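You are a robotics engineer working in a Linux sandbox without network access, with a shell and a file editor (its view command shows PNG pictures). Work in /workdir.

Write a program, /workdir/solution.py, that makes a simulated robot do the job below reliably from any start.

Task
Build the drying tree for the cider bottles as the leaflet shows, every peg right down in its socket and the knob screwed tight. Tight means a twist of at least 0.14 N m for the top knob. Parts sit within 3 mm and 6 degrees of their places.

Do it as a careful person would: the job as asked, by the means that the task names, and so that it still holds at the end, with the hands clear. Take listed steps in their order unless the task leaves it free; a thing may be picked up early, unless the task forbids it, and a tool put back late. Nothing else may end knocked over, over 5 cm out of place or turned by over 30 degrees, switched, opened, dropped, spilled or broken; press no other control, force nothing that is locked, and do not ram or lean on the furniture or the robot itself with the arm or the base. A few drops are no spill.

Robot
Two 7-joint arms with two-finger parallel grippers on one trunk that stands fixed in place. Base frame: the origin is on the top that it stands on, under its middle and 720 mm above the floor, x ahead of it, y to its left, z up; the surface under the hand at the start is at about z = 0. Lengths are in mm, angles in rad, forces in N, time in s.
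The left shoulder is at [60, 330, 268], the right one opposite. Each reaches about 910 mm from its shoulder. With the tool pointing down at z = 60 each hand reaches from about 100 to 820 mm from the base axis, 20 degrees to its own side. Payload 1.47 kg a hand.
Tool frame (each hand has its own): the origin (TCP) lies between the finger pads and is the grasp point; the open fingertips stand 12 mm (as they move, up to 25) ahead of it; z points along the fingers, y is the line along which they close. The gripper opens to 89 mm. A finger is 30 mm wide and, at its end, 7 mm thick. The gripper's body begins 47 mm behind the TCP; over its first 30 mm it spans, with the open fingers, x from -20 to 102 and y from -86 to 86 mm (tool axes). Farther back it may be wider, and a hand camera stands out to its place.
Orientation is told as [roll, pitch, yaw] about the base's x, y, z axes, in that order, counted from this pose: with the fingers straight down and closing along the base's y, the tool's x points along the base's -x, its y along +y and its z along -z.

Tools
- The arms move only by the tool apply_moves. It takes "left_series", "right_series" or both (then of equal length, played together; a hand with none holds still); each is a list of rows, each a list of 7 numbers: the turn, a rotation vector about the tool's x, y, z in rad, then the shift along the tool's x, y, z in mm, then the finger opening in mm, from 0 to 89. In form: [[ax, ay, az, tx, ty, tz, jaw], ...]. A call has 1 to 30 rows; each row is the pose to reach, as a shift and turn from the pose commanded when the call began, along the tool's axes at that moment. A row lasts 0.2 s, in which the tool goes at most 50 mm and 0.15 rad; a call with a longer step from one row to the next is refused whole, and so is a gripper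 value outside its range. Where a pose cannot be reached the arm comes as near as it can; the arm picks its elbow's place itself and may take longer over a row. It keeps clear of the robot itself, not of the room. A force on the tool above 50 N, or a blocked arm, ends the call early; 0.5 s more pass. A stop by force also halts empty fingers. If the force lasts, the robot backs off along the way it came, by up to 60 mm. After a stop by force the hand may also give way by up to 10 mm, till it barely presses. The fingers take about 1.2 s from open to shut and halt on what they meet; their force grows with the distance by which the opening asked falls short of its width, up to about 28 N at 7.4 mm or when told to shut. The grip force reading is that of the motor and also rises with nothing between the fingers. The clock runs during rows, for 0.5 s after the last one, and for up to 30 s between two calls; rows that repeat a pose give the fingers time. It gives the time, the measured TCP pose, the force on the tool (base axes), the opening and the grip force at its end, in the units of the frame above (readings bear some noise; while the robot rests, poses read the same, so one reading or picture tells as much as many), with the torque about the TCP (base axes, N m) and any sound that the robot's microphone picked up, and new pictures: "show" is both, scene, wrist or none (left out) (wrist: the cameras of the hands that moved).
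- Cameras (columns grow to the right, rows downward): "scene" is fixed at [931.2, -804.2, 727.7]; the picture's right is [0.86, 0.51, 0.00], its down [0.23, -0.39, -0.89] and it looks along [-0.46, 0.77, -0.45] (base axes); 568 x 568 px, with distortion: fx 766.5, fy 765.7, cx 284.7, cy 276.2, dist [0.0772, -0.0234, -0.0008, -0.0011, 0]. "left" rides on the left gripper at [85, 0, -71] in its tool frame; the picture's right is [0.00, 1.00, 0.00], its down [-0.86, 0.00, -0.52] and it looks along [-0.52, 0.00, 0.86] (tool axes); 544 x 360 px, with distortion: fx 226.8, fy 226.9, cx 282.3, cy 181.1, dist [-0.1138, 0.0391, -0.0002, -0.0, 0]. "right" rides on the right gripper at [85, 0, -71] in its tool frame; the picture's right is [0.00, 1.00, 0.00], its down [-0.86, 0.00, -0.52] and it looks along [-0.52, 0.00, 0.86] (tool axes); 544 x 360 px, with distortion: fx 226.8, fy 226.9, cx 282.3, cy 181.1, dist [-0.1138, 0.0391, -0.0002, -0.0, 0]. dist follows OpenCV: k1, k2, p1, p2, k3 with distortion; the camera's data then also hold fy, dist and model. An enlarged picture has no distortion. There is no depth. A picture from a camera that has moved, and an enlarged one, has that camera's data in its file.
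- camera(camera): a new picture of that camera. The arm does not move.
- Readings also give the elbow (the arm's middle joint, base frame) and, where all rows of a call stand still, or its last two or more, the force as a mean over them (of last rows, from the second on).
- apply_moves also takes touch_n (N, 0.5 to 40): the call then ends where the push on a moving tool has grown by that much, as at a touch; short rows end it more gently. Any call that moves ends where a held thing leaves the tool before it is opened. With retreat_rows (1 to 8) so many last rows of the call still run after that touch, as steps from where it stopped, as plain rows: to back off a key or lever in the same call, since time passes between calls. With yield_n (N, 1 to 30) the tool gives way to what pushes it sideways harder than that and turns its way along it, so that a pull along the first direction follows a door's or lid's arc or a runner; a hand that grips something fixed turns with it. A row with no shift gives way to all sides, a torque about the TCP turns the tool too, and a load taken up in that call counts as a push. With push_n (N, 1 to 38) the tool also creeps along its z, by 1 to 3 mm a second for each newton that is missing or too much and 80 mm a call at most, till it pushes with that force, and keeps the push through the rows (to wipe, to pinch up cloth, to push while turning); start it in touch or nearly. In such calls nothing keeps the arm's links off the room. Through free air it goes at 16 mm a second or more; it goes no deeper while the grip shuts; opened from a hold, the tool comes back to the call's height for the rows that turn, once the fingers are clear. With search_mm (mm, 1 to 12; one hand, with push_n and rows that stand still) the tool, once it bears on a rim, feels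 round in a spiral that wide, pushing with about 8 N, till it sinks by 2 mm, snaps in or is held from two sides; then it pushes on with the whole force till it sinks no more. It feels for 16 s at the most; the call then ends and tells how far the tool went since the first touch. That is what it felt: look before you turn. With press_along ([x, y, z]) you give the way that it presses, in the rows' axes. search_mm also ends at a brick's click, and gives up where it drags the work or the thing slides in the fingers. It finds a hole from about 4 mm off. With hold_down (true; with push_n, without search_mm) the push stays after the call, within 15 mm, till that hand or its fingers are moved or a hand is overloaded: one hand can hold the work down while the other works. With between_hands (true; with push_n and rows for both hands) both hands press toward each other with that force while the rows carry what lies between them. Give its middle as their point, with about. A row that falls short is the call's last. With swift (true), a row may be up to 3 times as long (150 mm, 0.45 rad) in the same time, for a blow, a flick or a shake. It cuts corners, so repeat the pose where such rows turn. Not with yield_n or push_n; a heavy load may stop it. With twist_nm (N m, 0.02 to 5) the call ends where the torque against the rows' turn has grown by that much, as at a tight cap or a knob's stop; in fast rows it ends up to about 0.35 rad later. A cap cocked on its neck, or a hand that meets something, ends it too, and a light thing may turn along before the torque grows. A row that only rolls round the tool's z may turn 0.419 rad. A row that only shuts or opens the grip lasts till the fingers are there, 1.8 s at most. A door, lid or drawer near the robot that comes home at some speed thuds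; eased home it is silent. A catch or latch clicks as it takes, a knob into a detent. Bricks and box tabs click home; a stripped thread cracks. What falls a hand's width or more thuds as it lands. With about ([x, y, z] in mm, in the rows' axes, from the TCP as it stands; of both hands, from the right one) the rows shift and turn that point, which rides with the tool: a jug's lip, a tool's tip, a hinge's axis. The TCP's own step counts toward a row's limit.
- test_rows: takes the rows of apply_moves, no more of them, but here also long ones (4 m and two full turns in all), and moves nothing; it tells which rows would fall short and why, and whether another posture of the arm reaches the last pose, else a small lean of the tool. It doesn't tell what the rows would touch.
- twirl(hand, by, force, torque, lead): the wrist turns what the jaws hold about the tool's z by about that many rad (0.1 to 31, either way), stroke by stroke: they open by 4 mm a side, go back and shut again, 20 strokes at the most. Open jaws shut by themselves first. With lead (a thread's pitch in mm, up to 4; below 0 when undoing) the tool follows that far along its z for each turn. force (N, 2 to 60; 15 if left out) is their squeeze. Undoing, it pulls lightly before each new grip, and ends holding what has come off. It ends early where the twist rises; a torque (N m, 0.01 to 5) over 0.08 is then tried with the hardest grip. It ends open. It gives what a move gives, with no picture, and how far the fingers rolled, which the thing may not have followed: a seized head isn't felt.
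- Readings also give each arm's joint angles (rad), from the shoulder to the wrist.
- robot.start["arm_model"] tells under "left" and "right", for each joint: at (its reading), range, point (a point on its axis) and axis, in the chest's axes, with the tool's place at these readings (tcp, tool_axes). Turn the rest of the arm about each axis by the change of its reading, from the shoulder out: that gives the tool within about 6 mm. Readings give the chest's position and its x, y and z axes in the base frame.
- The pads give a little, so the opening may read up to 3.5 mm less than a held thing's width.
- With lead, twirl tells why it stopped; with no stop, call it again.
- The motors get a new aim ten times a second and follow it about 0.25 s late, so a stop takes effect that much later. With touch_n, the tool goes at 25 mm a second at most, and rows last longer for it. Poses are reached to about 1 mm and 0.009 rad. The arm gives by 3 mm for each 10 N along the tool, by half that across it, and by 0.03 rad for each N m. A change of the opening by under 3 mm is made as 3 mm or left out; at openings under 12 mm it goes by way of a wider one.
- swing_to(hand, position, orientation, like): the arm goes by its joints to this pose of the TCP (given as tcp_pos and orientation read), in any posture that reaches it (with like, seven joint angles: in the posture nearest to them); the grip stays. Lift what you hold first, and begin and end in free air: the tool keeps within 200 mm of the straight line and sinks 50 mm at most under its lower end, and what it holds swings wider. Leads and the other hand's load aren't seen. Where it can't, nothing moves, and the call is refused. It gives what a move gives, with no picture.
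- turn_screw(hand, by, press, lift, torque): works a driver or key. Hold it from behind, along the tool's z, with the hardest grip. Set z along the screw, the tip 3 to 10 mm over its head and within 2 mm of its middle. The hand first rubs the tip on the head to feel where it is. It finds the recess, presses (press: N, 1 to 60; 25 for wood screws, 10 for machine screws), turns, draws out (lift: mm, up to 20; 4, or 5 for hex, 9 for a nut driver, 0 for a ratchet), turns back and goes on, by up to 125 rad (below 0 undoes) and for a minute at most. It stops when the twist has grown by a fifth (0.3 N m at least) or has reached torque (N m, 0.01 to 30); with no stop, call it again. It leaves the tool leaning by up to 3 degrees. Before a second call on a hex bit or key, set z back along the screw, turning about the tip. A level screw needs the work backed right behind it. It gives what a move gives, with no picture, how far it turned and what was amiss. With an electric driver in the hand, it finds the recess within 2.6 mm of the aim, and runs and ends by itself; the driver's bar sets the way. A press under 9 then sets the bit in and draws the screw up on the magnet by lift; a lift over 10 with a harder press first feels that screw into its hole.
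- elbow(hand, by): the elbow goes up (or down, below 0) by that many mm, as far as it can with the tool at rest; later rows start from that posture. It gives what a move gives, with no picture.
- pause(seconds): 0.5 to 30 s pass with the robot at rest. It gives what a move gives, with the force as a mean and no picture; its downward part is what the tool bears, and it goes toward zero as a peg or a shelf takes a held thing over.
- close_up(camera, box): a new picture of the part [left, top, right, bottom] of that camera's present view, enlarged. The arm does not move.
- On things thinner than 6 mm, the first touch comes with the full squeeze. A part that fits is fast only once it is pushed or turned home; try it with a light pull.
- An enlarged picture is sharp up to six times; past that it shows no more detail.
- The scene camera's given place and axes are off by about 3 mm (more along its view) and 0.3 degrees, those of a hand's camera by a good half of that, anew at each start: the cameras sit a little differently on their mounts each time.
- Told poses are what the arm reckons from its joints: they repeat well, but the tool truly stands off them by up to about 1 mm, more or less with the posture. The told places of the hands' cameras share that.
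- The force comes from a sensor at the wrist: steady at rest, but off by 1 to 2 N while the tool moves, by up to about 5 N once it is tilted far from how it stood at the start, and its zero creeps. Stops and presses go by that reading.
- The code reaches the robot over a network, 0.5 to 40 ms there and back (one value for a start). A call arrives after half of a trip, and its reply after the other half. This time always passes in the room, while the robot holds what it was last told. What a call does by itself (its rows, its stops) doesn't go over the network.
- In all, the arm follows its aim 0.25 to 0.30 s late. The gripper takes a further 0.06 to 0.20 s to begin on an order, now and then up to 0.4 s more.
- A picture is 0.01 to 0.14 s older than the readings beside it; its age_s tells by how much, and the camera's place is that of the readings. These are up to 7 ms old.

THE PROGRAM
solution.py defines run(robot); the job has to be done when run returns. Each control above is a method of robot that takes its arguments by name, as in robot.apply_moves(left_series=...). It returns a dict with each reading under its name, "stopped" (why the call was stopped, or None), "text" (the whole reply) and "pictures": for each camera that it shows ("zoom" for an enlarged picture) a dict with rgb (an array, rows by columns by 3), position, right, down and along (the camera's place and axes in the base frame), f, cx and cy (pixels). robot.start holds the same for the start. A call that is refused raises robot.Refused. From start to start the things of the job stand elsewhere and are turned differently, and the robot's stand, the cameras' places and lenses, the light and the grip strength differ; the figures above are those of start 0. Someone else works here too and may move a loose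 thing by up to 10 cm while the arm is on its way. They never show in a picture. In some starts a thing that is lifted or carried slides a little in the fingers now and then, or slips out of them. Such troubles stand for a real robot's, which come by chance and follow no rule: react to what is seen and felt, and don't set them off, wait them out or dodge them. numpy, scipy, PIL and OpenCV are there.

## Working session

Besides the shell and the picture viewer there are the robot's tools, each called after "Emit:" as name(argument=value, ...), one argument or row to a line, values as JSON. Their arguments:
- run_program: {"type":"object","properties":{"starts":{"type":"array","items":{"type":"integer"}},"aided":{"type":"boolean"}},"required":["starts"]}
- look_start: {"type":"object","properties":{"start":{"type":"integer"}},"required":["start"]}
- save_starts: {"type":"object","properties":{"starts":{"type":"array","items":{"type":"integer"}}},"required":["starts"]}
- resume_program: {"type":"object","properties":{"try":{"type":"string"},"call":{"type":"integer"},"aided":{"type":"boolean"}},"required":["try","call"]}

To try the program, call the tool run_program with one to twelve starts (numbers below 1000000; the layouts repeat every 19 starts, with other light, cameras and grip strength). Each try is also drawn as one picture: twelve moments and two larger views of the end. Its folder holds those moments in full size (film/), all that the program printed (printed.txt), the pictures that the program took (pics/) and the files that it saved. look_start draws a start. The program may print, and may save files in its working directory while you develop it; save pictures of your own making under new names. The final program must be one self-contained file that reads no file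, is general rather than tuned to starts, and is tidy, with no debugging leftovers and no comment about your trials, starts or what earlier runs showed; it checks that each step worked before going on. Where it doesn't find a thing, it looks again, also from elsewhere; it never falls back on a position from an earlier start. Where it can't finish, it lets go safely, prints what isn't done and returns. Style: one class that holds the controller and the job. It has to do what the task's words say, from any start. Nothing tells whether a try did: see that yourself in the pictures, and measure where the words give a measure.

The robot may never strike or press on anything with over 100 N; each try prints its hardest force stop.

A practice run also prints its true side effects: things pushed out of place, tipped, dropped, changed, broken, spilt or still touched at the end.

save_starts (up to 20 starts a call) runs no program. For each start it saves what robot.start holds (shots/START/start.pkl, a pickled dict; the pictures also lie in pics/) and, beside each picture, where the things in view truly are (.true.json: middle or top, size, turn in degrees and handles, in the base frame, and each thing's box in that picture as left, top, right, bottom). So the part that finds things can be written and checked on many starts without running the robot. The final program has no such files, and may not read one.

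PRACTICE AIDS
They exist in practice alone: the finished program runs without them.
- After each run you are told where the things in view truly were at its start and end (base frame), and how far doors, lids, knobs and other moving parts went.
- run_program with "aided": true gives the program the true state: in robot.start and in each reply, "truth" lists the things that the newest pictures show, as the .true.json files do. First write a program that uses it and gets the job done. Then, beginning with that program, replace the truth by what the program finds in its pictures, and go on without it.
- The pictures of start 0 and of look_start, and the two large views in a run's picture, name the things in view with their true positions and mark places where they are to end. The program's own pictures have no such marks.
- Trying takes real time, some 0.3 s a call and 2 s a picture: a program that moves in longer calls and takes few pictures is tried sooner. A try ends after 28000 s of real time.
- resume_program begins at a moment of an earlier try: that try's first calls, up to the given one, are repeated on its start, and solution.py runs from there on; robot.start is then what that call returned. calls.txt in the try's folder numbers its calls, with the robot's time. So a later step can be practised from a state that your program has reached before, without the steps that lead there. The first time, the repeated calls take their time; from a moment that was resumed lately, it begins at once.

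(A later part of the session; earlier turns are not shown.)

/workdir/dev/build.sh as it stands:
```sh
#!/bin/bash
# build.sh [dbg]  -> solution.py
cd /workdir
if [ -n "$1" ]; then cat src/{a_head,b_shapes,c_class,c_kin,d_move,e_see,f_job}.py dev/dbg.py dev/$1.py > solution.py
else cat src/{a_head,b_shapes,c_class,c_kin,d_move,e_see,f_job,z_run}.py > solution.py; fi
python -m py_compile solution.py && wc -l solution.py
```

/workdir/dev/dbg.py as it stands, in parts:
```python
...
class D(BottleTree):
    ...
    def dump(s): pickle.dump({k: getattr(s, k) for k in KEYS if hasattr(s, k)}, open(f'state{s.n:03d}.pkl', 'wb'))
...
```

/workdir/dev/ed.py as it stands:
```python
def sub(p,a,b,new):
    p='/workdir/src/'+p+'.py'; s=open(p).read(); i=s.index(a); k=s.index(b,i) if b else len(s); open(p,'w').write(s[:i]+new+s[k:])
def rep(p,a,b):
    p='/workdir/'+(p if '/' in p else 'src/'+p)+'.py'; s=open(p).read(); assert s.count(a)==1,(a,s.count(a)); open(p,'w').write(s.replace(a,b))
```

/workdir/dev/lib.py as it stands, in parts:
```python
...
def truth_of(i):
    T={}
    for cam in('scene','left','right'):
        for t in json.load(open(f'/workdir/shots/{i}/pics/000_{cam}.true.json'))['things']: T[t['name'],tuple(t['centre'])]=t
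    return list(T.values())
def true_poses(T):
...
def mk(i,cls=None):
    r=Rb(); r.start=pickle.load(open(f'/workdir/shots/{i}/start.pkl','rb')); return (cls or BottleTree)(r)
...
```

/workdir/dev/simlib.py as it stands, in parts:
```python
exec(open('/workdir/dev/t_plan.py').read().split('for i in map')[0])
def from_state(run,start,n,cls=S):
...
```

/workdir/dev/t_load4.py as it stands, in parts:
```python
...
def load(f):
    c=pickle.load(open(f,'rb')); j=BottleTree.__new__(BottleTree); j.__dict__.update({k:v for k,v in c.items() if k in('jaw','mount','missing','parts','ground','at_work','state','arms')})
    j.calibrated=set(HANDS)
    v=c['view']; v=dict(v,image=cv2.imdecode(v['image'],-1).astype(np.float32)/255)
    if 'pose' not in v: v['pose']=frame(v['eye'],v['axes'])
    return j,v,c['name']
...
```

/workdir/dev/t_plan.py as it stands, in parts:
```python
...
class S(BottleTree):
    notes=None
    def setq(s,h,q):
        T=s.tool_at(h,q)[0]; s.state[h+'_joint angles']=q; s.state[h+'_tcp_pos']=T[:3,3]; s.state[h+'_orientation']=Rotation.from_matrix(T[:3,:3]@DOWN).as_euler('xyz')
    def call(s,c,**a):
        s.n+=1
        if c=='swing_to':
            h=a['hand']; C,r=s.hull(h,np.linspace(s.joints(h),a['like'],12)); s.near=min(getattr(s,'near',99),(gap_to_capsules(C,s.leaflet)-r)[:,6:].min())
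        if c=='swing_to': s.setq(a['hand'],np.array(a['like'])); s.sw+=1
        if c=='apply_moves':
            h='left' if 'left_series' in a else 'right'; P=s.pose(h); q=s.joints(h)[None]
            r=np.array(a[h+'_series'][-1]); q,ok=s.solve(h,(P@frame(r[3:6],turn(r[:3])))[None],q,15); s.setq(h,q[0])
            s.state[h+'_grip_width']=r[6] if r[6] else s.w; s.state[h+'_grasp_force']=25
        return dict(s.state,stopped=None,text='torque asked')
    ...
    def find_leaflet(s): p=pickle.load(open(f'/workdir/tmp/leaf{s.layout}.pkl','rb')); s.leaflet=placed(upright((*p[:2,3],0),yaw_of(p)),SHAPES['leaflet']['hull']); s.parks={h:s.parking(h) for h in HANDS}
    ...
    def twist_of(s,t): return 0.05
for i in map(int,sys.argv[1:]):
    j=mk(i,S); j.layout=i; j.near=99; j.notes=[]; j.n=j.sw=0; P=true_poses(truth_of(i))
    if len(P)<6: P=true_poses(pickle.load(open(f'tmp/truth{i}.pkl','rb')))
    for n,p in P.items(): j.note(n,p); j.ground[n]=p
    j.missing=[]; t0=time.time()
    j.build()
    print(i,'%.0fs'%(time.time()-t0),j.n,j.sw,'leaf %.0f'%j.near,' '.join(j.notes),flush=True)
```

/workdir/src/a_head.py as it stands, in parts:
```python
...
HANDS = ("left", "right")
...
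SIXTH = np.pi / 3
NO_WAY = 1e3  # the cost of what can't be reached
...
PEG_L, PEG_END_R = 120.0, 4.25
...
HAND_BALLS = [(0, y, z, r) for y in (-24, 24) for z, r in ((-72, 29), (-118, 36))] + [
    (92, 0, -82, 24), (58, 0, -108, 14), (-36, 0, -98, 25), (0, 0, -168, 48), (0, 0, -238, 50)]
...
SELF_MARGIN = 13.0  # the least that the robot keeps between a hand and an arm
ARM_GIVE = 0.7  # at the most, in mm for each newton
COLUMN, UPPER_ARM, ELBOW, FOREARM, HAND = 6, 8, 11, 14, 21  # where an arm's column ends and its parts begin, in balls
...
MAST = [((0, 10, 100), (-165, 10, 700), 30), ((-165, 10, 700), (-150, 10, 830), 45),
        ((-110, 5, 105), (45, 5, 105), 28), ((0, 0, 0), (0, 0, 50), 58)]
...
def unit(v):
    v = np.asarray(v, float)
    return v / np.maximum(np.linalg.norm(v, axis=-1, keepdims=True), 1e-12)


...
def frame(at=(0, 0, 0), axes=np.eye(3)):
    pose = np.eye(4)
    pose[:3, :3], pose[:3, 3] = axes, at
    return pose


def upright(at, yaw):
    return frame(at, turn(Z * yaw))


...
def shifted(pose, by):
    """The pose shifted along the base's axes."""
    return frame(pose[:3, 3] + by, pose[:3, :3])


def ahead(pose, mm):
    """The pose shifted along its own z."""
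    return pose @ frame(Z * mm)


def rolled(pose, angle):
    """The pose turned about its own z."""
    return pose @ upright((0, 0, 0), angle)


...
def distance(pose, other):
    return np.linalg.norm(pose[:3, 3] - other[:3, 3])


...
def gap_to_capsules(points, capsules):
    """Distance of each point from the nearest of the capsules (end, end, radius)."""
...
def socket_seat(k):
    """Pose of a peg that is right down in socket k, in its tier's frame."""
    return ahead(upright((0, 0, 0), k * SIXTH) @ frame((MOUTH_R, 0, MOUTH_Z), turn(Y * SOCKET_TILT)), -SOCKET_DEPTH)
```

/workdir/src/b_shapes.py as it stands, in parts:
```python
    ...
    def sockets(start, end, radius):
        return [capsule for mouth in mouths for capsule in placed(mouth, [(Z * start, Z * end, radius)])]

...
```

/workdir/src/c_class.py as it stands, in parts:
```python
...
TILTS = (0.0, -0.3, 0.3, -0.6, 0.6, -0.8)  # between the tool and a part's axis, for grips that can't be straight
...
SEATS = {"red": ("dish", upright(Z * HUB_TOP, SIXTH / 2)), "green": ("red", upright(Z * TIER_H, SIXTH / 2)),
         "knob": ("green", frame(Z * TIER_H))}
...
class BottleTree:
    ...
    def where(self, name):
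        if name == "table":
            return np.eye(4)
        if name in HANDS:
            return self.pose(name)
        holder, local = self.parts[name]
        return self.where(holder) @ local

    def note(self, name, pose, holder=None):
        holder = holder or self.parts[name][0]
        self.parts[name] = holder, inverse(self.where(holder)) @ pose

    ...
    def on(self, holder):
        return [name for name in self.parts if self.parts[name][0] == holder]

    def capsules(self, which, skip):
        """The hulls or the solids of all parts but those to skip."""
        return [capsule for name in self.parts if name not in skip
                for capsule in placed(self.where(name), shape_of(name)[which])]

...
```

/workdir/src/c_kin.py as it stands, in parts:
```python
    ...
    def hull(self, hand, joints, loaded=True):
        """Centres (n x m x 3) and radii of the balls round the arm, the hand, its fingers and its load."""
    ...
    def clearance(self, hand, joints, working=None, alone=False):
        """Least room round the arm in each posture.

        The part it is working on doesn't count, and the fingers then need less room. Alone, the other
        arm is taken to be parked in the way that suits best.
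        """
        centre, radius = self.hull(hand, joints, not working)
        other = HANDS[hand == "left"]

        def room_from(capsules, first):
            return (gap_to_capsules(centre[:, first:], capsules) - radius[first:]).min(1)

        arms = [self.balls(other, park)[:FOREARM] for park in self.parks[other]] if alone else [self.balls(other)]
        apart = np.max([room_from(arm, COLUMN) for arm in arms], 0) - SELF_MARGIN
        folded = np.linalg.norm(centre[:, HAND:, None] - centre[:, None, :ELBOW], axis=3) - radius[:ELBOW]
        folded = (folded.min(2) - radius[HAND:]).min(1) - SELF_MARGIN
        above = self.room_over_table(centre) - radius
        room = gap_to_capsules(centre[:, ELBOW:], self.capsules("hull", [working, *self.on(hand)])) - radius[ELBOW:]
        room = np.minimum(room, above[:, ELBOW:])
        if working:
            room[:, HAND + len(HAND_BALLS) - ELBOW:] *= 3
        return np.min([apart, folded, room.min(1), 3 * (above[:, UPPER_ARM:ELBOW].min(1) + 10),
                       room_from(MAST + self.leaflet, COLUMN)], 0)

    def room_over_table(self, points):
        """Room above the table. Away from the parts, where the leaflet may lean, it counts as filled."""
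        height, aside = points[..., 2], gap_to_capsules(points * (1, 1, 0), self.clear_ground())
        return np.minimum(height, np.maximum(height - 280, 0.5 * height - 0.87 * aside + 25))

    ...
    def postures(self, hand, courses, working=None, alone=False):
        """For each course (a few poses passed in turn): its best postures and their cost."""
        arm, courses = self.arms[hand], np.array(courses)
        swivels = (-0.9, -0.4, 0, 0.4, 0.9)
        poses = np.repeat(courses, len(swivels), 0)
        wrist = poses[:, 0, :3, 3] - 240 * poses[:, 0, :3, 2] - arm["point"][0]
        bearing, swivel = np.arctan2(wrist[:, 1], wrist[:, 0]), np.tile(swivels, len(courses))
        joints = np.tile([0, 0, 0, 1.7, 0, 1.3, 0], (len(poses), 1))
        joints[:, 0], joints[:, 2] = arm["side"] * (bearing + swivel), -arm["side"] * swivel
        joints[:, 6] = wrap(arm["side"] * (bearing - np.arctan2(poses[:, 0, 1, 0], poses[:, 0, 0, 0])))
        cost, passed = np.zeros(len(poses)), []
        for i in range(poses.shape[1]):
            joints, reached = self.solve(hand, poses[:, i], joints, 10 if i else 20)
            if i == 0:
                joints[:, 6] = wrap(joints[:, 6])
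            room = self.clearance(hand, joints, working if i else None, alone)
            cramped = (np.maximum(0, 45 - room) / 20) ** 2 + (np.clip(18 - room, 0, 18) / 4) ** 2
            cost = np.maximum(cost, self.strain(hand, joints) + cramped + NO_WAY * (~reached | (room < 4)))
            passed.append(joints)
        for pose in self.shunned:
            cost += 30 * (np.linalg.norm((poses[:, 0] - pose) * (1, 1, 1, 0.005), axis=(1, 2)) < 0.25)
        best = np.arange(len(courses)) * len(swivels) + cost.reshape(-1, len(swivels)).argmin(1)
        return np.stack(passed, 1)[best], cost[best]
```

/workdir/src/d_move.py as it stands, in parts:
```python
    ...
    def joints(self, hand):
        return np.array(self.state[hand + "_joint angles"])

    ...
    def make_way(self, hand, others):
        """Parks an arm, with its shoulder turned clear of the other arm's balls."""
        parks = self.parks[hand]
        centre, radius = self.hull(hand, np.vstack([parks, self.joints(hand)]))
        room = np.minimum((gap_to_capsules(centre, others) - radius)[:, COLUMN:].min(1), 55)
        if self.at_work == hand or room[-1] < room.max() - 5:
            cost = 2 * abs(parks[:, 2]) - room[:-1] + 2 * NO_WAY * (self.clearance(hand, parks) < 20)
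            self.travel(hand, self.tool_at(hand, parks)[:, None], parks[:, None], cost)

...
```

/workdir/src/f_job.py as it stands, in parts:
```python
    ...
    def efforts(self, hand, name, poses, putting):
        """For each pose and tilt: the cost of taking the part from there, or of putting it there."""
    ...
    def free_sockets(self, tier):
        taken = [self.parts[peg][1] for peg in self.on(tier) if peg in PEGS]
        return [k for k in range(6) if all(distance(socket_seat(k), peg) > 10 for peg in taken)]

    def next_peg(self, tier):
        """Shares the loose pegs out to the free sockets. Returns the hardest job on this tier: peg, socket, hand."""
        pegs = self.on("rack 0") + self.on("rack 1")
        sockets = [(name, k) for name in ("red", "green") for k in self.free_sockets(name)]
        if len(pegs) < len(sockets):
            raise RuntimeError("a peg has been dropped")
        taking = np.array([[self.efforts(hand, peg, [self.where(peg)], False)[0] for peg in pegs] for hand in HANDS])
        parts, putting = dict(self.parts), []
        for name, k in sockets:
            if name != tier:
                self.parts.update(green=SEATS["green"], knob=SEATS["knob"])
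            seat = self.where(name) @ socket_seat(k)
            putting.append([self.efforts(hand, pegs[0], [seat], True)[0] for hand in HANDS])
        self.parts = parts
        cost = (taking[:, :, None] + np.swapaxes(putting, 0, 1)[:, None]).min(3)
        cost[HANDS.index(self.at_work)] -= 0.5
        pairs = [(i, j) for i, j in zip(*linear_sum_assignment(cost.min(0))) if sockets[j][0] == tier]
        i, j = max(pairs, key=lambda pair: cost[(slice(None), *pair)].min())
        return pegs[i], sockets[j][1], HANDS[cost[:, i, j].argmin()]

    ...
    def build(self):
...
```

```bash
cd /workdir; sed -n '484,800p' runs/039_start184/log.txt | grep -E 'leant|FAIL|measure green|measure dish|put_peg|swing l|centre' | sed -E 's/F \[[^]]*\] w [0-9. ]+//; s/the left upper arm leant on something/LEANT/' | cut -c1-200 | head -90; ls runs/039_start184/film
```

```text
  332 681.1 apply l  [252.1, 532.9, 249.9] [0.002, 0.005, -2.175] ['LEANT, up to 15 N'] [-0.77 -0.7  -0.03  2.58 -0.02  1.26  0.18]
  333 682.1 swing l  [252.5, 532.4, 290.3] [0.007, 0.007, -2.176] ['LEANT, up to 10 N'] [-0.77 -0.7  -0.04  2.47 -0.02  1.37  0.18]
  334 683.3 swing l  [210.8, 389.2, 327.9] [0.551, -0.281, -2.271] ['LEANT, up to 17 N'] [-0.7  -1.01 -0.28  2.56  0.34  1.8   0.17]
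  335 684.2 apply l  [211.7, 388.9, 328.4] [0.545, -0.295, -2.26] ['LEANT, up to 10 N'] [-0.7  -1.   -0.27  2.55  0.34  1.81  0.18]
  336 measure green False share 0.25 [257.29 289.27 164.54] yaw -65.1 moved [0. 0. 0.] err [31.44 46.26 -3.96] yaw -15.1 tilt 0.1/22
  337 685.9 swing l  [211.8, 388.9, 408.0] [0.551, -0.293, -2.262] ['LEANT, up to 9 N'] [-0.66 -0.92 -0.27  2.29  0.39  1.95  0.28]
  338 687.6 swing l  [207.9, 289.1, 560.5] [-0.003, -0.002, -3.138] ['LEANT, up to 6 N'] [ 0.25 -0.66  0.01  1.55  0.    2.25  0.26]
  339 measure green False share 0.27 [257.29 289.27 164.54] yaw -65.1 moved [0. 0. 0.] err [23.44 28.26 -5.96] yaw -13.1 tilt 0.1/10
  342 689.8 swing l  [207.6, 289.7, 389.9] [0.003, 0.0, -3.14] [-0.13 -1.07  0.14  2.31  0.13  1.89 -0.02]
  344 691.0 swing l  [207.5, 290.0, 470.6] [0.0, 0.0, 3.14] [-0.13 -0.91  0.12  1.99  0.11  2.05 -0.  ]
  345 693.3 swing l  [215.4, 333.5, 440.2] [-0.005, -0.002, 2.096] [-0.45 -0.97  0.14  2.11  0.13  1.99 -1.36]
  346 694.3 swing l  [215.0, 333.1, 389.8] [0.0, -0.004, 2.096] [-0.41 -1.06  0.14  2.31  0.13  1.89 -1.34]
  348 696.6 swing l  [300.1, 570.7, 420.1] [0.003, -0.003, -2.354] [-0.77 -0.41 -0.01  1.89 -0.    1.67  0.01]
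  352 705.3 swing l  [499.6, 250.5, 389.3] [0.0, -0.002, -3.138] [ 0.14 -0.08  0.04  1.67  0.    1.56  0.18]
  354 707.6 swing l  [258.0, 125.8, 389.8] [0.0, -0.004, 2.618] [ 0.35 -0.66  0.28  2.12  0.17  1.66  0.07]
  356 measure dish True share 0.92 [242.35 288.15   0.49] yaw -0.5 moved [ 2.35 -1.85  0.49] err [ 0.3  -0.86  0.49] yaw -8.5 tilt 0.1/0
  357 710.1 swing l  [192.4, 286.9, 560.8] [0.0, 0.0, -3.14] [ 0.32 -0.69  0.    1.56  0.    2.28  0.32]
  358 measure green True share 0.90 [241.43 287.89 165.63] yaw -57.1 moved [-0.63  0.35  0.24] err [-0.62 -1.23  0.13] yaw -0.1 tilt 0.1/0
  359 712.6 swing l  [181.9, 379.8, 326.7] [0.548, 0.293, -3.012] ['LEANT, up to 11 N'] [-0.91 -1.13 -0.25  2.6   0.35  1.9  -0.87]
  360 713.6 apply l  [181.2, 380.5, 329.1] [0.546, 0.295, -3.012] ['LEANT, up to 9 N'] [-0.91 -1.13 -0.25  2.6   0.35  1.91 -0.86]
  361 measure green False share 0.43 [241.43 287.89 165.63] yaw -57.1 moved [0. 0. 0.] err [ -9.62 -20.23  -0.87] yaw -0.1 tilt 0.1/8
  362 716.8 swing l  [198.3, 313.0, 561.3] [0.0, 0.0, 2.62] ['LEANT, up to 6 N'] [ 0.13 -0.69 -0.    1.56 -0.    2.28 -0.4 ]
  363 measure green True share 0.87 [240.63 288.32 165.69] yaw -56.9 moved [-0.79  0.43  0.06] err [-1.01 -0.88  0.19] yaw 0.1 tilt 0.4/0
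  364 719.1 swing l  [180.7, 382.0, 327.6] [0.547, 0.281, -3.008] ['LEANT, up to 11 N'] [-0.91 -1.12 -0.25  2.59  0.34  1.9  -0.86]
  365 720.1 apply l  [180.8, 382.0, 329.3] [0.539, 0.279, -3.006] ['LEANT, up to 9 N'] [-0.91 -1.12 -0.24  2.59  0.34  1.91 -0.85]
  366 measure green False share 0.42 [240.63 288.32 165.69] yaw -56.9 moved [0. 0. 0.] err [ -9.01 -21.88  -1.81] yaw 1.1 tilt 0.4/9
  367 722.5 swing l  [197.0, 313.1, 561.4] [-0.002, 0.0, 2.616] ['LEANT, up to 6 N'] [ 0.13 -0.7   0.    1.56 -0.    2.28 -0.4 ]
  368 measure green True share 0.87 [241.04 288.53 165.64] yaw -57.6 moved [ 0.4   0.2  -0.05] err [-0.97 -1.57  0.14] yaw -0.6 tilt 0.1/0
368 FAIL in bring: can't line up the peg 3 with the green
368 FAIL in put_peg: can't line up the peg 3 with the green
369 t=723.8 put_peg green
  370 725.0 swing l  [197.5, 314.3, 600.0] [-0.002, 0.002, 2.616] [ 0.13 -0.57 -0.    1.32 -0.    2.39 -0.41]
  371 727.1 swing l  [351.8, 293.6, 329.4] [0.332, -0.531, 2.575] [ 0.11 -0.1  -0.04  1.87  0.06  1.99 -0.4 ]
  373 measure green True share 0.81 [241.62 288.41 165.23] yaw -57.4 moved [ 0.58 -0.12 -0.41] err [-0.71 -1.41 -0.27] yaw -0.4 tilt 0.3/0
  378 measure green True share 0.91 [241.84 288.   165.54] yaw -56.8 moved [ 0.22 -0.41  0.31] err [-0.32 -0.78  0.04] yaw 0.2 tilt 0.2/0
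378 t=737.3 put_peg green
  380 743.0 swing l  [198.5, 537.6, 196.2] [0.002, -0.297, -1.635] ['LEANT, up to 11 N'] [-1.07 -0.51 -0.02  2.58  0.12  1.34  0.38]
  381 743.9 apply l  [199.6, 537.0, 196.0] [-0.005, -0.3, -1.648] ['LEANT, up to 8 N'] [-1.07 -0.5  -0.01  2.57  0.11  1.35  0.37]
  383 745.2 apply l  [199.6, 534.9, 155.5] [0.004, -0.298, -1.651] ['LEANT, up to 7 N'] [-1.06 -0.45 -0.02  2.67  0.12  1.21  0.36]
  385 746.2 apply l  [200.3, 535.9, 150.6] [0.004, -0.297, -1.651] ['LEANT, up to 6 N'] [-1.06 -0.44 -0.02  2.67  0.12  1.19  0.35]
  386 748.5 apply l {'touch_n': 6} [200.9, 536.1, 111.4] [0.004, -0.298, -1.646] ['LEANT, up to 7 N'] [-1.05 -0.35 -0.02  2.73  0.14  1.04  0.34]
  387 750.3 apply l  [200.2, 536.2, 111.6] [0.002, -0.299, -1.647] ['LEANT, up to 6 N'] [-1.05 -0.35 -0.02  2.73  0.13  1.04  0.34]
  388 751.6 apply l  [201.5, 535.3, 146.9] [0.002, -0.298, -1.653] ['LEANT, up to 5 N'] [-1.04 -0.43 -0.02  2.68  0.12  1.18  0.36]
  389 753.1 apply l  [201.7, 535.7, 252.2] [-0.002, -0.299, -1.653] ['LEANT, up to 5 N'] [-1.06 -0.55 -0.01  2.44  0.11  1.52  0.39]
  390 754.7 swing l  [180.6, 381.7, 329.5] [0.642, -0.246, -2.739] [-0.67 -0.88 -0.3   2.48  0.28  1.98 -0.28]
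  392 measure green True share 0.59 [244.49 289.57 165.89] yaw -53.7 moved [2.65 1.57 0.35] err [-0.52 -1.79 -0.62] yaw 1.3 tilt 1.0/4
  397 measure green True share 0.89 [243.32 290.87 165.51] yaw -55.1 moved [-1.17  1.3  -0.38] err [-1.05 -1.73 -0.01] yaw -0.1 tilt 1.5/2
397 t=764.8 put_peg green
  399 769.3 swing l  [300.1, 570.7, 420.1] [0.002, -0.003, -2.354] [-0.75 -0.41 -0.03  1.89 -0.01  1.67  0.01]
  411 785.3 swing l  [300.3, 570.7, 420.4] [-0.004, 0.004, -2.353] [ 0.13 -0.56 -0.6   1.88 -0.31  1.73  0.34]
  414 measure green True share 0.80 [241.39 289.8  164.58] yaw -58.7 moved [-1.92 -1.07 -0.93] err [-0.24 -1.08 -0.92] yaw 0.3 tilt 0.3/0
  416 measure green True share 0.77 [241.58 290.17 164.84] yaw -58.7 moved [0.18 0.37 0.26] err [-0.22 -0.81 -0.66] yaw 0.3 tilt 0.2/0
  421 measure green True share 0.89 [241.91 290.27 164.76] yaw -57.4 moved [ 0.33  0.1  -0.08] err [ 0.11 -0.73 -0.74] yaw -0.4 tilt 0.2/0
421 t=799.6 put_peg green
  424 808.3 swing l  [255.5, 584.2, 196.4] [0.002, 0.0, -2.168] ['LEANT, up to 6 N'] [-0.91 -0.48 -0.01  2.59 -0.    1.03  0.06]
  427 810.6 apply l  [254.8, 583.4, 156.3] [0.002, 0.0, -2.168] ['LEANT, up to 4 N'] [-0.9  -0.42 -0.02  2.67 -0.01  0.9   0.06]
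  434 820.0 swing l  [293.2, 388.7, 328.6] [0.333, -0.517, -2.655] [-0.54 -0.41 -0.03  2.17  0.3   1.9   0.03]
  436 measure green True share 0.82 [241.26 289.66 164.78] yaw -56.9 moved [-0.65 -0.61  0.02] err [-1.12 -1.31 -0.72] yaw 0.1 tilt 0.4/0
  441 measure green True share 0.92 [241.36 289.61 165.51] yaw -56.7 moved [ 0.09 -0.05  0.73] err [-0.87 -1.39  0.01] yaw 0.3 tilt 0.2/0
441 t=830.7 put_peg green
  443 833.9 swing l  [302.1, 414.9, 383.4] [0.344, -0.508, -2.658] [-0.53 -0.32 -0.09  1.94  0.29  2.04  0.03]
  444 836.9 swing l  [208.5, -69.9, 315.9] [0.0, 0.0, 1.84] [ 0.78 -0.2   0.4   1.98  0.08  1.34 -0.15]
  445 838.2 swing l  [208.4, -69.4, 195.7] [0.0, 0.0, 1.84] [ 0.78 -0.12  0.43  2.25  0.06  0.99 -0.13]
  455 850.7 swing l  [301.7, 197.2, 329.1] [-0.002, -0.612, 2.154] [ 0.63 -0.2   0.04  1.98 -0.19  1.95 -0.33]
  457 measure green True share 0.93 [241.13 290.16 165.14] yaw -56.9 moved [-0.23  0.55 -0.37] err [-0.94 -0.66 -0.36] yaw 0.1 tilt 0.2/0
  462 measure green True share 0.88 [241.11 290.09 165.74] yaw -56.4 moved [-0.02 -0.08  0.6 ] err [-0.97 -0.7   0.24] yaw -0.4 tilt 0.2/0
462 t=861.2 centre_tiers
  464 865.2 swing l  [240.9, 289.8, 365.3] [0.002, 0.002, 2.678] [-0.21 -1.01  0.19  2.37  0.17  1.78 -0.54]
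  466 measure green True share 0.79 [241.27 290.35 165.34] yaw -56.4 moved [ 1.   -2.01  0.46] err [-0.84 -0.69 -0.16] yaw -0.4 tilt 0.1/0
  468 868.1 swing l  [240.9, 290.7, 365.6] [0.002, 0.004, 2.15] [-0.16 -1.    0.16  2.37  0.15  1.77 -1.03]
  470 measure green True share 0.88 [241.14 290.04 165.37] yaw -56.4 moved [-0.14 -0.31  0.03] err [-0.96 -0.89 -0.13] yaw -0.4 tilt 0.1/0
  472 measure green True share 0.90 [241.21 290.21 165.05] yaw -56.4 moved [ 0.08  0.17 -0.32] err [-0.91 -0.72 -0.45] yaw -0.4 tilt 0.1/0
  481 883.7 swing l  [240.7, 290.7, 364.9] [-0.002, 0.005, 2.611] [-0.19 -1.02  0.18  2.37  0.16  1.77 -0.59]
  483 measure green True share 0.89 [241.63 290.16 165.26] yaw -61.3 moved [0.28 0.04 0.17] err [-0.53 -0.86 -0.24] yaw -0.3 tilt 0.1/0
  485 886.1 swing l  [240.8, 290.7, 364.8] [0.0, 0.005, 2.608] [-0.19 -1.02  0.18  2.37  0.16  1.77 -0.6 ]
  487 measure green True share 0.89 [241.34 290.17 165.51] yaw -61.3 moved [-0.28  0.01  0.25] err [-0.78 -0.86  0.01] yaw -0.3 tilt 0.1/0
  489 measure green True share 0.89 [241.64 290.29 164.96] yaw -61.3 moved [ 0.29  0.12 -0.55] err [-0.59 -0.67 -0.54] yaw -0.3 tilt 0.2/0
  498 901.2 swing l  [240.9, 289.7, 364.1] [-0.005, 0.007, 2.611] [-0.18 -1.02  0.18  2.38  0.15  1.77 -0.58]
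  500 measure green True share 0.90 [241.36 290.19 165.33] yaw -61.1 moved [-0.01 -0.11  0.47] err [-0.77 -0.8  -0.17] yaw -0.1 tilt 0.1/0
  502 903.7 swing l  [240.8, 289.7, 364.2] [-0.003, 0.007, 2.611] [-0.18 -1.02  0.18  2.38  0.15  1.77 -0.58]
  504 measure green True share 0.90 [241.41 290.36 165.42] yaw -61.1 moved [0.05 0.17 0.09] err [-0.75 -0.61 -0.08] yaw -0.1 tilt 0.1/0
  506 measure green True share 0.90 [241.55 290.41 164.99] yaw -61.1 moved [ 0.14  0.05 -0.43] err [-0.66 -0.55 -0.51] yaw -0.1 tilt 0.2/0
  514 918.1 swing l  [299.9, 571.6, 420.0] [0.004, -0.007, -2.351] [-0.76 -0.41 -0.02  1.88 -0.01  1.67  0.01]
00_0s.png
01_33s.png
02_72s.png
03_115s.png
04_167s.png
05_235s.png
06_295s.png
07_408s.png
08_586s.png
09_688s.png
10_806s.png
11_918s.png
```

```bash
cd /workdir; cat > /tmp/e4.py <<'EOF'
exec(open('dev/ed.py').read())
rep('a_head','''ARM_GIVE = 0.7''','''SHOULDER_SWEEP, SHOULDER_MARGIN = 112.0, 14.0  # how far a shoulder stands out from its column, and the room it needs
ARM_GIVE = 0.7''')
sub('c_kin','''        room = gap_to_capsules(centre[:, ELBOW:], self.capsules("hull"''','''    def room_over_table''','''        room = gap_to_capsules(centre, self.capsules("hull", [working, *self.on(hand)])) - radius
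        upper = np.minimum(2.5 * (room[:, COLUMN:ELBOW].min(1) - 5), 3 * (above[:, UPPER_ARM:ELBOW].min(1) + 10))
        room = np.minimum(room, above)
        if working:
            room[:, HAND + len(HAND_BALLS):] *= 3
        return np.min([apart, folded, upper, room[:, ELBOW:].min(1), room_from(MAST + self.leaflet, COLUMN)], 0)

    def barred(self, hand, joints):
        """Which postures lie beyond a part that the shoulder would meet as the arm turns on its column."""
        now, turns = self.joints(hand), np.linspace(-2 * np.pi, 2 * np.pi, 127)
        centre, radius = self.hull(hand, now + np.outer(turns, np.eye(7)[0]))
        room = gap_to_capsules(centre[:, COLUMN], self.capsules("hull", self.on(hand))) - radius[COLUMN]
        stops = turns[room < min(SHOULDER_MARGIN, room[len(turns) // 2] - 1)]
        return (stops * (stops - (joints[:, :1] - now[0])) < 0).any(1)

    def bars_shoulder(self, peg_pose):
        """Whether a peg at this pose keeps an arm from turning on its column."""
        top = ahead(peg_pose, PEG_L)
        return any(distance(top, frame(arm["point"][0])) < SHOULDER_SWEEP + SHOULDER_MARGIN + 10
                   for arm in self.arms.values())

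''')
rep('c_kin','''        for pose in self.shunned:''','''        cost += NO_WAY * self.barred(hand, passed[0])
        for pose in self.shunned:''')
rep('d_move','''            cost = 2 * abs(parks[:, 2]) - room[:-1] + 2 * NO_WAY * (self.clearance(hand, parks) < 20)
''','''            unfit = (self.clearance(hand, parks) < 20) | self.barred(hand, parks)
            cost = 2 * abs(parks[:, 2]) - room[:-1] + 2 * NO_WAY * unfit
''')
rep('f_job','''        """Shares the loose pegs out to the free sockets. Returns the hardest job on this tier: peg, socket, hand."""
''','''        """Shares the loose pegs out to the free sockets. Returns the next job on this tier: peg, socket, hand.

        The hardest comes first, while there is most room; but a peg that will bar a shoulder comes last.
        """
''')
rep('f_job','''        i, j = max(pairs, key=lambda pair: cost[(slice(None), *pair)].min())
''','''        bars = [self.bars_shoulder(self.where(tier) @ socket_seat(k)) for _, k in sockets]
        i, j = max(pairs, key=lambda pair: (not bars[pair[1]], cost[(slice(None), *pair)].min()))
''')
rep('dev/t_plan','''        if c=='swing_to': s.setq''','''            G=gap_to_capsules(C,s.capsules('hull',s.on(h)))-r; s.sh=min(s.sh,G[:,6:11].min())
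        if c=='apply_moves':
            for h in HANDS:
                C,r=s.hull(h,s.joints(h)); s.sh=min(s.sh,(gap_to_capsules(C,s.capsules('hull',s.on(h)))-r)[:,6:11].min())
        if c=='swing_to': s.setq''')
rep('dev/t_plan','''    notes=None''','''    notes=None; sh=99''')
rep('dev/t_plan','''for i in map(int,sys.argv[1:]):
''','''for i in map(str,sys.argv[1:]):
    tag=i; i,dyaw,dx,dy=(list(map(int,i.split(',')))+[0,0,0])[:4]
''')
rep('dev/t_plan','''    for n,p in P.items(): j.note''','''    P['dish']=shifted(rolled(P['dish'],np.radians(dyaw)),(dx,dy,0))
    for n,p in P.items(): j.note''')
rep('dev/t_plan','''print(i,'%.0fs'%(time.time()-t0),j.n,j.sw,'leaf %.0f'%j.near,''','''print(tag,'%.0fs'%(time.time()-t0),j.n,j.sw,'leaf %.0f sh %.0f'%(j.near,j.sh),''')
EOF
python /tmp/e4.py; dev/build.sh; cat dev/lib.py | head -30; export OMP_NUM_THREADS=1; python - <<'EOF'
exec(open('/workdir/dev/t_plan.py').read().split('for i in map')[0])
for i in range(19):
    P=true_poses(truth_of(i))
    if len(P)<6: P=true_poses(pickle.load(open(f'tmp/truth{i}.pkl','rb')))
    d=P['dish'][:2,3]; print(i,d.round(),round(np.linalg.norm(d-(60,330))),round(np.linalg.norm(d-(60,-330))),end=' | ')
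j=mk(0,S); print(j.arms['left']['limits'].round(2).tolist(), j.arms['left']['point'].round().tolist())
EOF
(python dev/t_plan.py 13 13,30 > tmp/p1.txt 2>&1 &); python dev/t_plan.py 13,15 13,45 > tmp/p2.txt 2>&1; sleep 10; cut -c1-400 tmp/p1.txt tmp/p2.txt
```

```text
1661 solution.py
import pickle,json,time,sys,glob,os
ORDER='a_head b_shapes c_class c_kin d_move e_see f_job'.split()
exec(compile(''.join(open(f'/workdir/src/{n}.py').read() for n in ORDER),'lib_src','exec'))
sys.path.insert(0,'/workdir/dev'); from mont import mont
np.set_printoptions(suppress=True,precision=2,linewidth=200)
class Rb:
    class Refused(Exception): pass
def truth_of(i):
    T={}
    for cam in('scene','left','right'):
        for t in json.load(open(f'/workdir/shots/{i}/pics/000_{cam}.true.json'))['things']: T[t['name'],tuple(t['centre'])]=t
    return list(T.values())
def true_poses(T):
    out={}
    for n,m in(('dish','drip dish'),('red','red tier'),('green','green tier'),('knob','top knob')):
        for t in T:
            if t['name']==m: out[n]=upright((*t['centre'][:2],t['foot_top_z'][0]),np.radians(t['yaw']+(30 if n=='dish' else 0)))
    pegs=[t for t in T if t['name']=='bottle peg']
    if len(pegs)==12:
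        pegs.sort(key=lambda t:t['centre'][0]+2*t['centre'][1])
        for k in(0,1):
            g=pegs[6*k:6*k+6]; out[f'rack {k}']=upright(np.mean([t['centre'] for t in g],0)*(1,1,0),np.radians(g[0]['yaw']))
    return out
def mk(i,cls=None):
    r=Rb(); r.start=pickle.load(open(f'/workdir/shots/{i}/start.pkl','rb')); return (cls or BottleTree)(r)
def draw(view,pts,s=2,col=(255,255,0),im=None):
    if im is None: im=cv2.resize((view['image']*255).astype(np.uint8),None,fx=s,fy=s,interpolation=cv2.INTER_CUBIC)
    for u in project(view,pts): cv2.circle(im,tuple(int(x) for x in np.round((u+.5)*s-.5)),1,col,-1)
    return im
0 [292. 221.] 256 598 | 1 [344.  94.] 369 510 | 2 [342. 107.] 360 520 | 3 [428.  40.] 469 522 | 4 [411. 157.] 391 600 | 5 [416.  66.] 443 532 | 6 [392. 116.] 395 556 | 7 [394. 165.] 373 597 | 8 [347. 105.] 365 521 | 9 [357.  84.] 386 510 | 10 [426.  75.] 446 546 | 11 [394. 135.] 387 573 | 12 [369.  67.] 406 503 | 13 [257. 291.] 201 651 | 14 [412. 155.] 393 599 | 15 [392. 140.] 383 575 | 16 [386.  56.] 426 505 | 17 [376.  44.] 426 490 | 18 [428.  28.] 476 513 | [[-3.05, 3.05], [-2.02, 2.06], [-3.05, 3.05], [-0.05, 3.16], [-3.05, 3.05], [-1.66, 3.11], [-3.05, 3.05]] [[60.0, 330.0, 268.0], [60.0, 330.0, 268.0], [-19.0, 217.0, 527.0], [18.0, 246.0, 551.0], [284.0, 470.0, 603.0], [284.0, 470.0, 603.0], [340.0, 520.0, 506.0]]
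Setback: the peg 4 or its place is out of reach
Traceback (most recent call last):
  File "/workdir/dev/t_plan.py", line 48, in <module>
    j.build()
    ~~~~~~~^^
  File "lib_src", line 1653, in build
  File "lib_src", line 1625, in attempt
  File "lib_src", line 1141, in find
  File "lib_src", line 1048, in spot
  File "lib_src", line 1058, in candidates
KeyError: 'screens'
```

```bash
cd /workdir; sleep 45; cut -c1-400 tmp/p1.txt; export OMP_NUM_THREADS=1; cat > dev/t_13.py <<'EOF'
exec(open('/workdir/dev/t_plan.py').read().split('for i in map')[0])
class T(S):
    def next_peg(s,tier):
        r=S.next_peg(s,tier); print(tier,r,'free',s.free_sockets(tier),'bars',[k for k in range(6) if s.bars_shoulder(s.where(tier)@socket_seat(k))],'jl',s.joints('left'),flush=True); return r
    def lose(s,n,why=''): pickle.dump({k:v for k,v in s.__dict__.items() if k not in('robot',)},open('tmp/s13.pkl','wb')); raise SystemExit(n+why)
i,dyaw,dx,dy=(list(map(int,sys.argv[1].split(',')))+[0,0,0])[:4]
j=mk(i,T); j.layout=i; j.near=99; j.notes=[]; j.n=j.sw=0; P=true_poses(truth_of(i))
if len(P)<6: P=true_poses(pickle.load(open(f'tmp/truth{i}.pkl','rb')))
P['dish']=shifted(rolled(P['dish'],np.radians(dyaw)),(dx,dy,0))
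for n,p in P.items(): j.note(n,p); j.ground[n]=p
j.missing=[]; j.build(); print(j.notes)
EOF
python dev/t_13.py 13,15 2>&1 | tail -16 | cut -c1-200
```

```text
travel ['Rred', 'L6/-0.8', '[13]', 'p-0.8', 'R2', 'L8', 'L11', 'L9', 'L0', 'Lgreen', 'Lknob/-0.3', 'Lknob', 'L7/-0.3', 'p-0.3', 'R4', 'L10', 'L3', 'L1', 'R5/-0.3', 'p-0.6'] right [1000.23 1000.31 1000.72] [ 1.26  0.65  0.    0.77 -0.    1.69  0.22] [257. 291. 365.] [43.31 35.72  8.18] [-2.77  0.65  2.43  1.86 -0.42  1.78  0.46] 1000.2308640583709
Setback: the right arm finds no free way
travel ['Rred', 'L6/-0.8', '[13]', 'p-0.8', 'R2', 'L8', 'L11', 'L9', 'L0', 'Lgreen', 'Lknob/-0.3', 'Lknob', 'L7/-0.3', 'p-0.3', 'R4', 'L10', 'L3', 'L1', 'R5/-0.3', 'p-0.6'] right [1000.23 1000.31 1000.72] [ 1.26  0.65  0.    0.77 -0.    1.69  0.22] [257. 291. 365.] [43.31 35.72  8.18] [-2.77  0.65  2.43  1.86 -0.42  1.78  0.46] 1000.2308640583709
Setback: the right arm finds no free way
travel ['Rred', 'L6/-0.8', '[13]', 'p-0.8', 'R2', 'L8', 'L11', 'L9', 'L0', 'Lgreen', 'Lknob/-0.3', 'Lknob', 'L7/-0.3', 'p-0.3', 'R4', 'L10', 'L3', 'L1', 'R5/-0.3', 'p-0.6'] right [1000.23 1000.31 1000.72] [ 1.26  0.65  0.    0.77 -0.    1.69  0.22] [257. 291. 365.] [43.31 35.72  8.18] [-2.77  0.65  2.43  1.86 -0.42  1.78  0.46] 1000.2308640583709
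Setback: the right arm finds no free way
travel ['Rred', 'L6/-0.8', '[13]', 'p-0.8', 'R2', 'L8', 'L11', 'L9', 'L0', 'Lgreen', 'Lknob/-0.3', 'Lknob', 'L7/-0.3', 'p-0.3', 'R4', 'L10', 'L3', 'L1', 'R5/-0.3', 'p-0.6'] right [1000.23 1000.31 1000.72] [ 1.26  0.65  0.    0.77 -0.    1.69  0.22] [257. 291. 365.] [43.31 35.72  8.18] [-2.77  0.65  2.43  1.86 -0.42  1.78  0.46] 1000.2308640583709
Setback: the right arm finds no free way
travel ['Rred', 'L6/-0.8', '[13]', 'p-0.8', 'R2', 'L8', 'L11', 'L9', 'L0', 'Lgreen', 'Lknob/-0.3', 'Lknob', 'L7/-0.3', 'p-0.3', 'R4', 'L10', 'L3', 'L1', 'R5/-0.3', 'p-0.6'] right [1000.23 1000.31 1000.72] [ 1.26  0.65  0.    0.77 -0.    1.69  0.22] [257. 291. 365.] [43.31 35.72  8.18] [-2.77  0.65  2.43  1.86 -0.42  1.78  0.46] 1000.2308640583709
Setback: the right arm finds no free way
travel ['Rred', 'L6/-0.8', '[13]', 'p-0.8', 'R2', 'L8', 'L11', 'L9', 'L0', 'Lgreen', 'Lknob/-0.3', 'Lknob', 'L7/-0.3', 'p-0.3', 'R4', 'L10', 'L3', 'L1', 'R5/-0.3', 'p-0.6'] right [1000.23 1000.31 1000.72] [ 1.26  0.65  0.    0.77 -0.    1.69  0.22] [257. 291. 365.] [43.31 35.72  8.18] [-2.77  0.65  2.43  1.86 -0.42  1.78  0.46] 1000.2308640583709
Setback: the right arm finds no free way
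travel ['Rred', 'L6/-0.8', '[13]', 'p-0.8', 'R2', 'L8', 'L11', 'L9', 'L0', 'Lgreen', 'Lknob/-0.3', 'Lknob', 'L7/-0.3', 'p-0.3', 'R4', 'L10', 'L3', 'L1', 'R5/-0.3', 'p-0.6'] right [1000.23 1000.31 1000.72] [ 1.26  0.65  0.    0.77 -0.    1.69  0.22] [257. 291. 365.] [43.31 35.72  8.18] [-2.77  0.65  2.43  1.86 -0.42  1.78  0.46] 1000.2308640583709
Setback: the right arm finds no free way
travel ['Rred', 'L6/-0.8', '[13]', 'p-0.8', 'R2', 'L8', 'L11', 'L9', 'L0', 'Lgreen', 'Lknob/-0.3', 'Lknob', 'L7/-0.3', 'p-0.3', 'R4', 'L10', 'L3', 'L1', 'R5/-0.3', 'p-0.6'] right [1000.23 1000.31 1000.72] [ 1.26  0.65  0.    0.77 -0.    1.69  0.22] [257. 291. 365.] [43.31 35.72  8.18] [-2.77  0.65  2.43  1.86 -0.42  1.78  0.46] 1000.2308640583709
Setback: the right arm finds no free way
Not done: centring the tiers, parking the hands
13 67s 379 89 leaf 32 sh 39 Rred L6/-0.8 [13] p-0.8 R2 L8 L11 L9 L0 Lgreen Lknob/-0.3 Lknob L7/-0.3 p-0.3 R4 L10 L3 L1 R5/-0.3 p-0.6
red ('peg 4', 2, 'right') free [0, 1, 2, 3, 4, 5] bars [] jl [ 0.11 -0.55 -0.59  1.88 -0.3   1.72  0.33]
peg 4or its place is out of reach
```

```bash
cd /workdir; export OMP_NUM_THREADS=1; cat > dev/t_13b.py <<'EOF'
exec(open('/workdir/dev/t_plan.py').read().split('for i in map')[0])
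i=13; j=mk(i,S); j.layout=i; j.near=99; j.notes=[]; j.n=j.sw=0; P=true_poses(truth_of(i))
if len(P)<6: P=true_poses(pickle.load(open(f'tmp/truth{i}.pkl','rb')))
for n,p in P.items(): j.note(n,p); j.ground[n]=p
j.missing=[]; j.find_leaflet(); print(j.parks['left'])
for h in HANDS: j.setq(h,j.parks[h][0])
d=P['dish'][:3,3]; out=unit((d-(60,330,0))*(1,1,0)); b=np.arctan2(-out[1],-out[0])
j.parts['red']=SEATS['red']
for extra in (0,20,45):
  for tier in ('red','green'):
    if tier=='green': j.parts.update(green=SEATS['green'],knob=SEATS['knob'])
    else: j.note('green',P['green'],'table'); j.note('knob',P['knob'],'table')
    row=[]
    for a in range(-60,61,10):
        j.note('dish',upright(d+extra*out,b+np.radians(a)-(SIXTH/2 if tier=='red' else SIXTH)))
        c=np.array([j.efforts(h,'peg 0',[j.where(tier)@socket_seat(0)],True)[0] for h in HANDS]); h,t=np.unravel_index(c.argmin(),c.shape)
        row.append(f'{a}:{"LR"[h]}{TILTS[t]}={min(c.min(),999):.0f}')
    print(extra,tier,*row,flush=True)
EOF
python dev/t_13b.py 2>&1 | cut -c1-250
```

```text
[[-0.79 -0.41  0.    1.89  0.    1.66 -0.  ]
 [-1.68 -0.55  0.59  1.88  0.3   1.72 -0.33]
 [ 0.11 -0.55 -0.59  1.88 -0.3   1.72  0.33]
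 [-2.77  0.65  2.43  1.86 -0.42  1.78  0.46]
 [ 1.2   0.65 -2.43  1.87  0.42  1.78 -0.46]
 [-3.02  0.55  2.55  1.88 -0.3   1.73  0.33]]
0 red -60:L0.0=2 -50:L-0.3=3 -40:L-0.6=4 -30:L-0.6=5 -20:L-0.8=7 -10:R-0.8=999 0:R-0.8=999 10:R-0.8=11 20:R-0.8=7 30:R-0.6=4 40:R-0.3=3 50:R0.0=1 60:R0.0=1
0 green -60:L0.0=0 -50:L-0.3=2 -40:L-0.3=2 -30:L-0.6=3 -20:L-0.6=5 -10:L-0.8=6 0:R-0.3=7 10:R-0.3=4 20:R-0.3=3 30:R-0.3=2 40:R0.0=0 50:R0.0=0 60:R0.0=0
20 red -60:L0.0=2 -50:L-0.3=3 -40:L-0.3=3 -30:L-0.6=4 -20:R-0.6=5 -10:L-0.8=6 0:R-0.8=8 10:R-0.8=5 20:R-0.6=4 30:R-0.3=3 40:R0.0=2 50:R0.0=0 60:R0.0=1
20 green -60:L0.0=0 -50:L0.0=1 -40:L-0.3=2 -30:L-0.3=3 -20:L-0.6=3 -10:R-0.3=4 0:R-0.3=3 10:R-0.3=3 20:R-0.3=2 30:R0.0=1 40:R0.0=0 50:R0.0=0 60:R0.0=0
45 red -60:L0.0=2 -50:L-0.3=2 -40:L-0.3=3 -30:L-0.6=4 -20:R-0.6=4 -10:R-0.6=4 0:R-0.8=5 10:R-0.6=4 20:R-0.6=3 30:R-0.3=2 40:R0.0=0 50:R0.0=1 60:R0.0=1
45 green -60:L0.0=0 -50:L0.0=0 -40:L-0.3=2 -30:L-0.3=2 -20:R0.6=3 -10:R-0.3=2 0:R-0.3=2 10:R-0.3=2 20:R0.0=1 30:R0.0=0 40:R0.0=0 50:R0.0=0 60:R0.0=0
```

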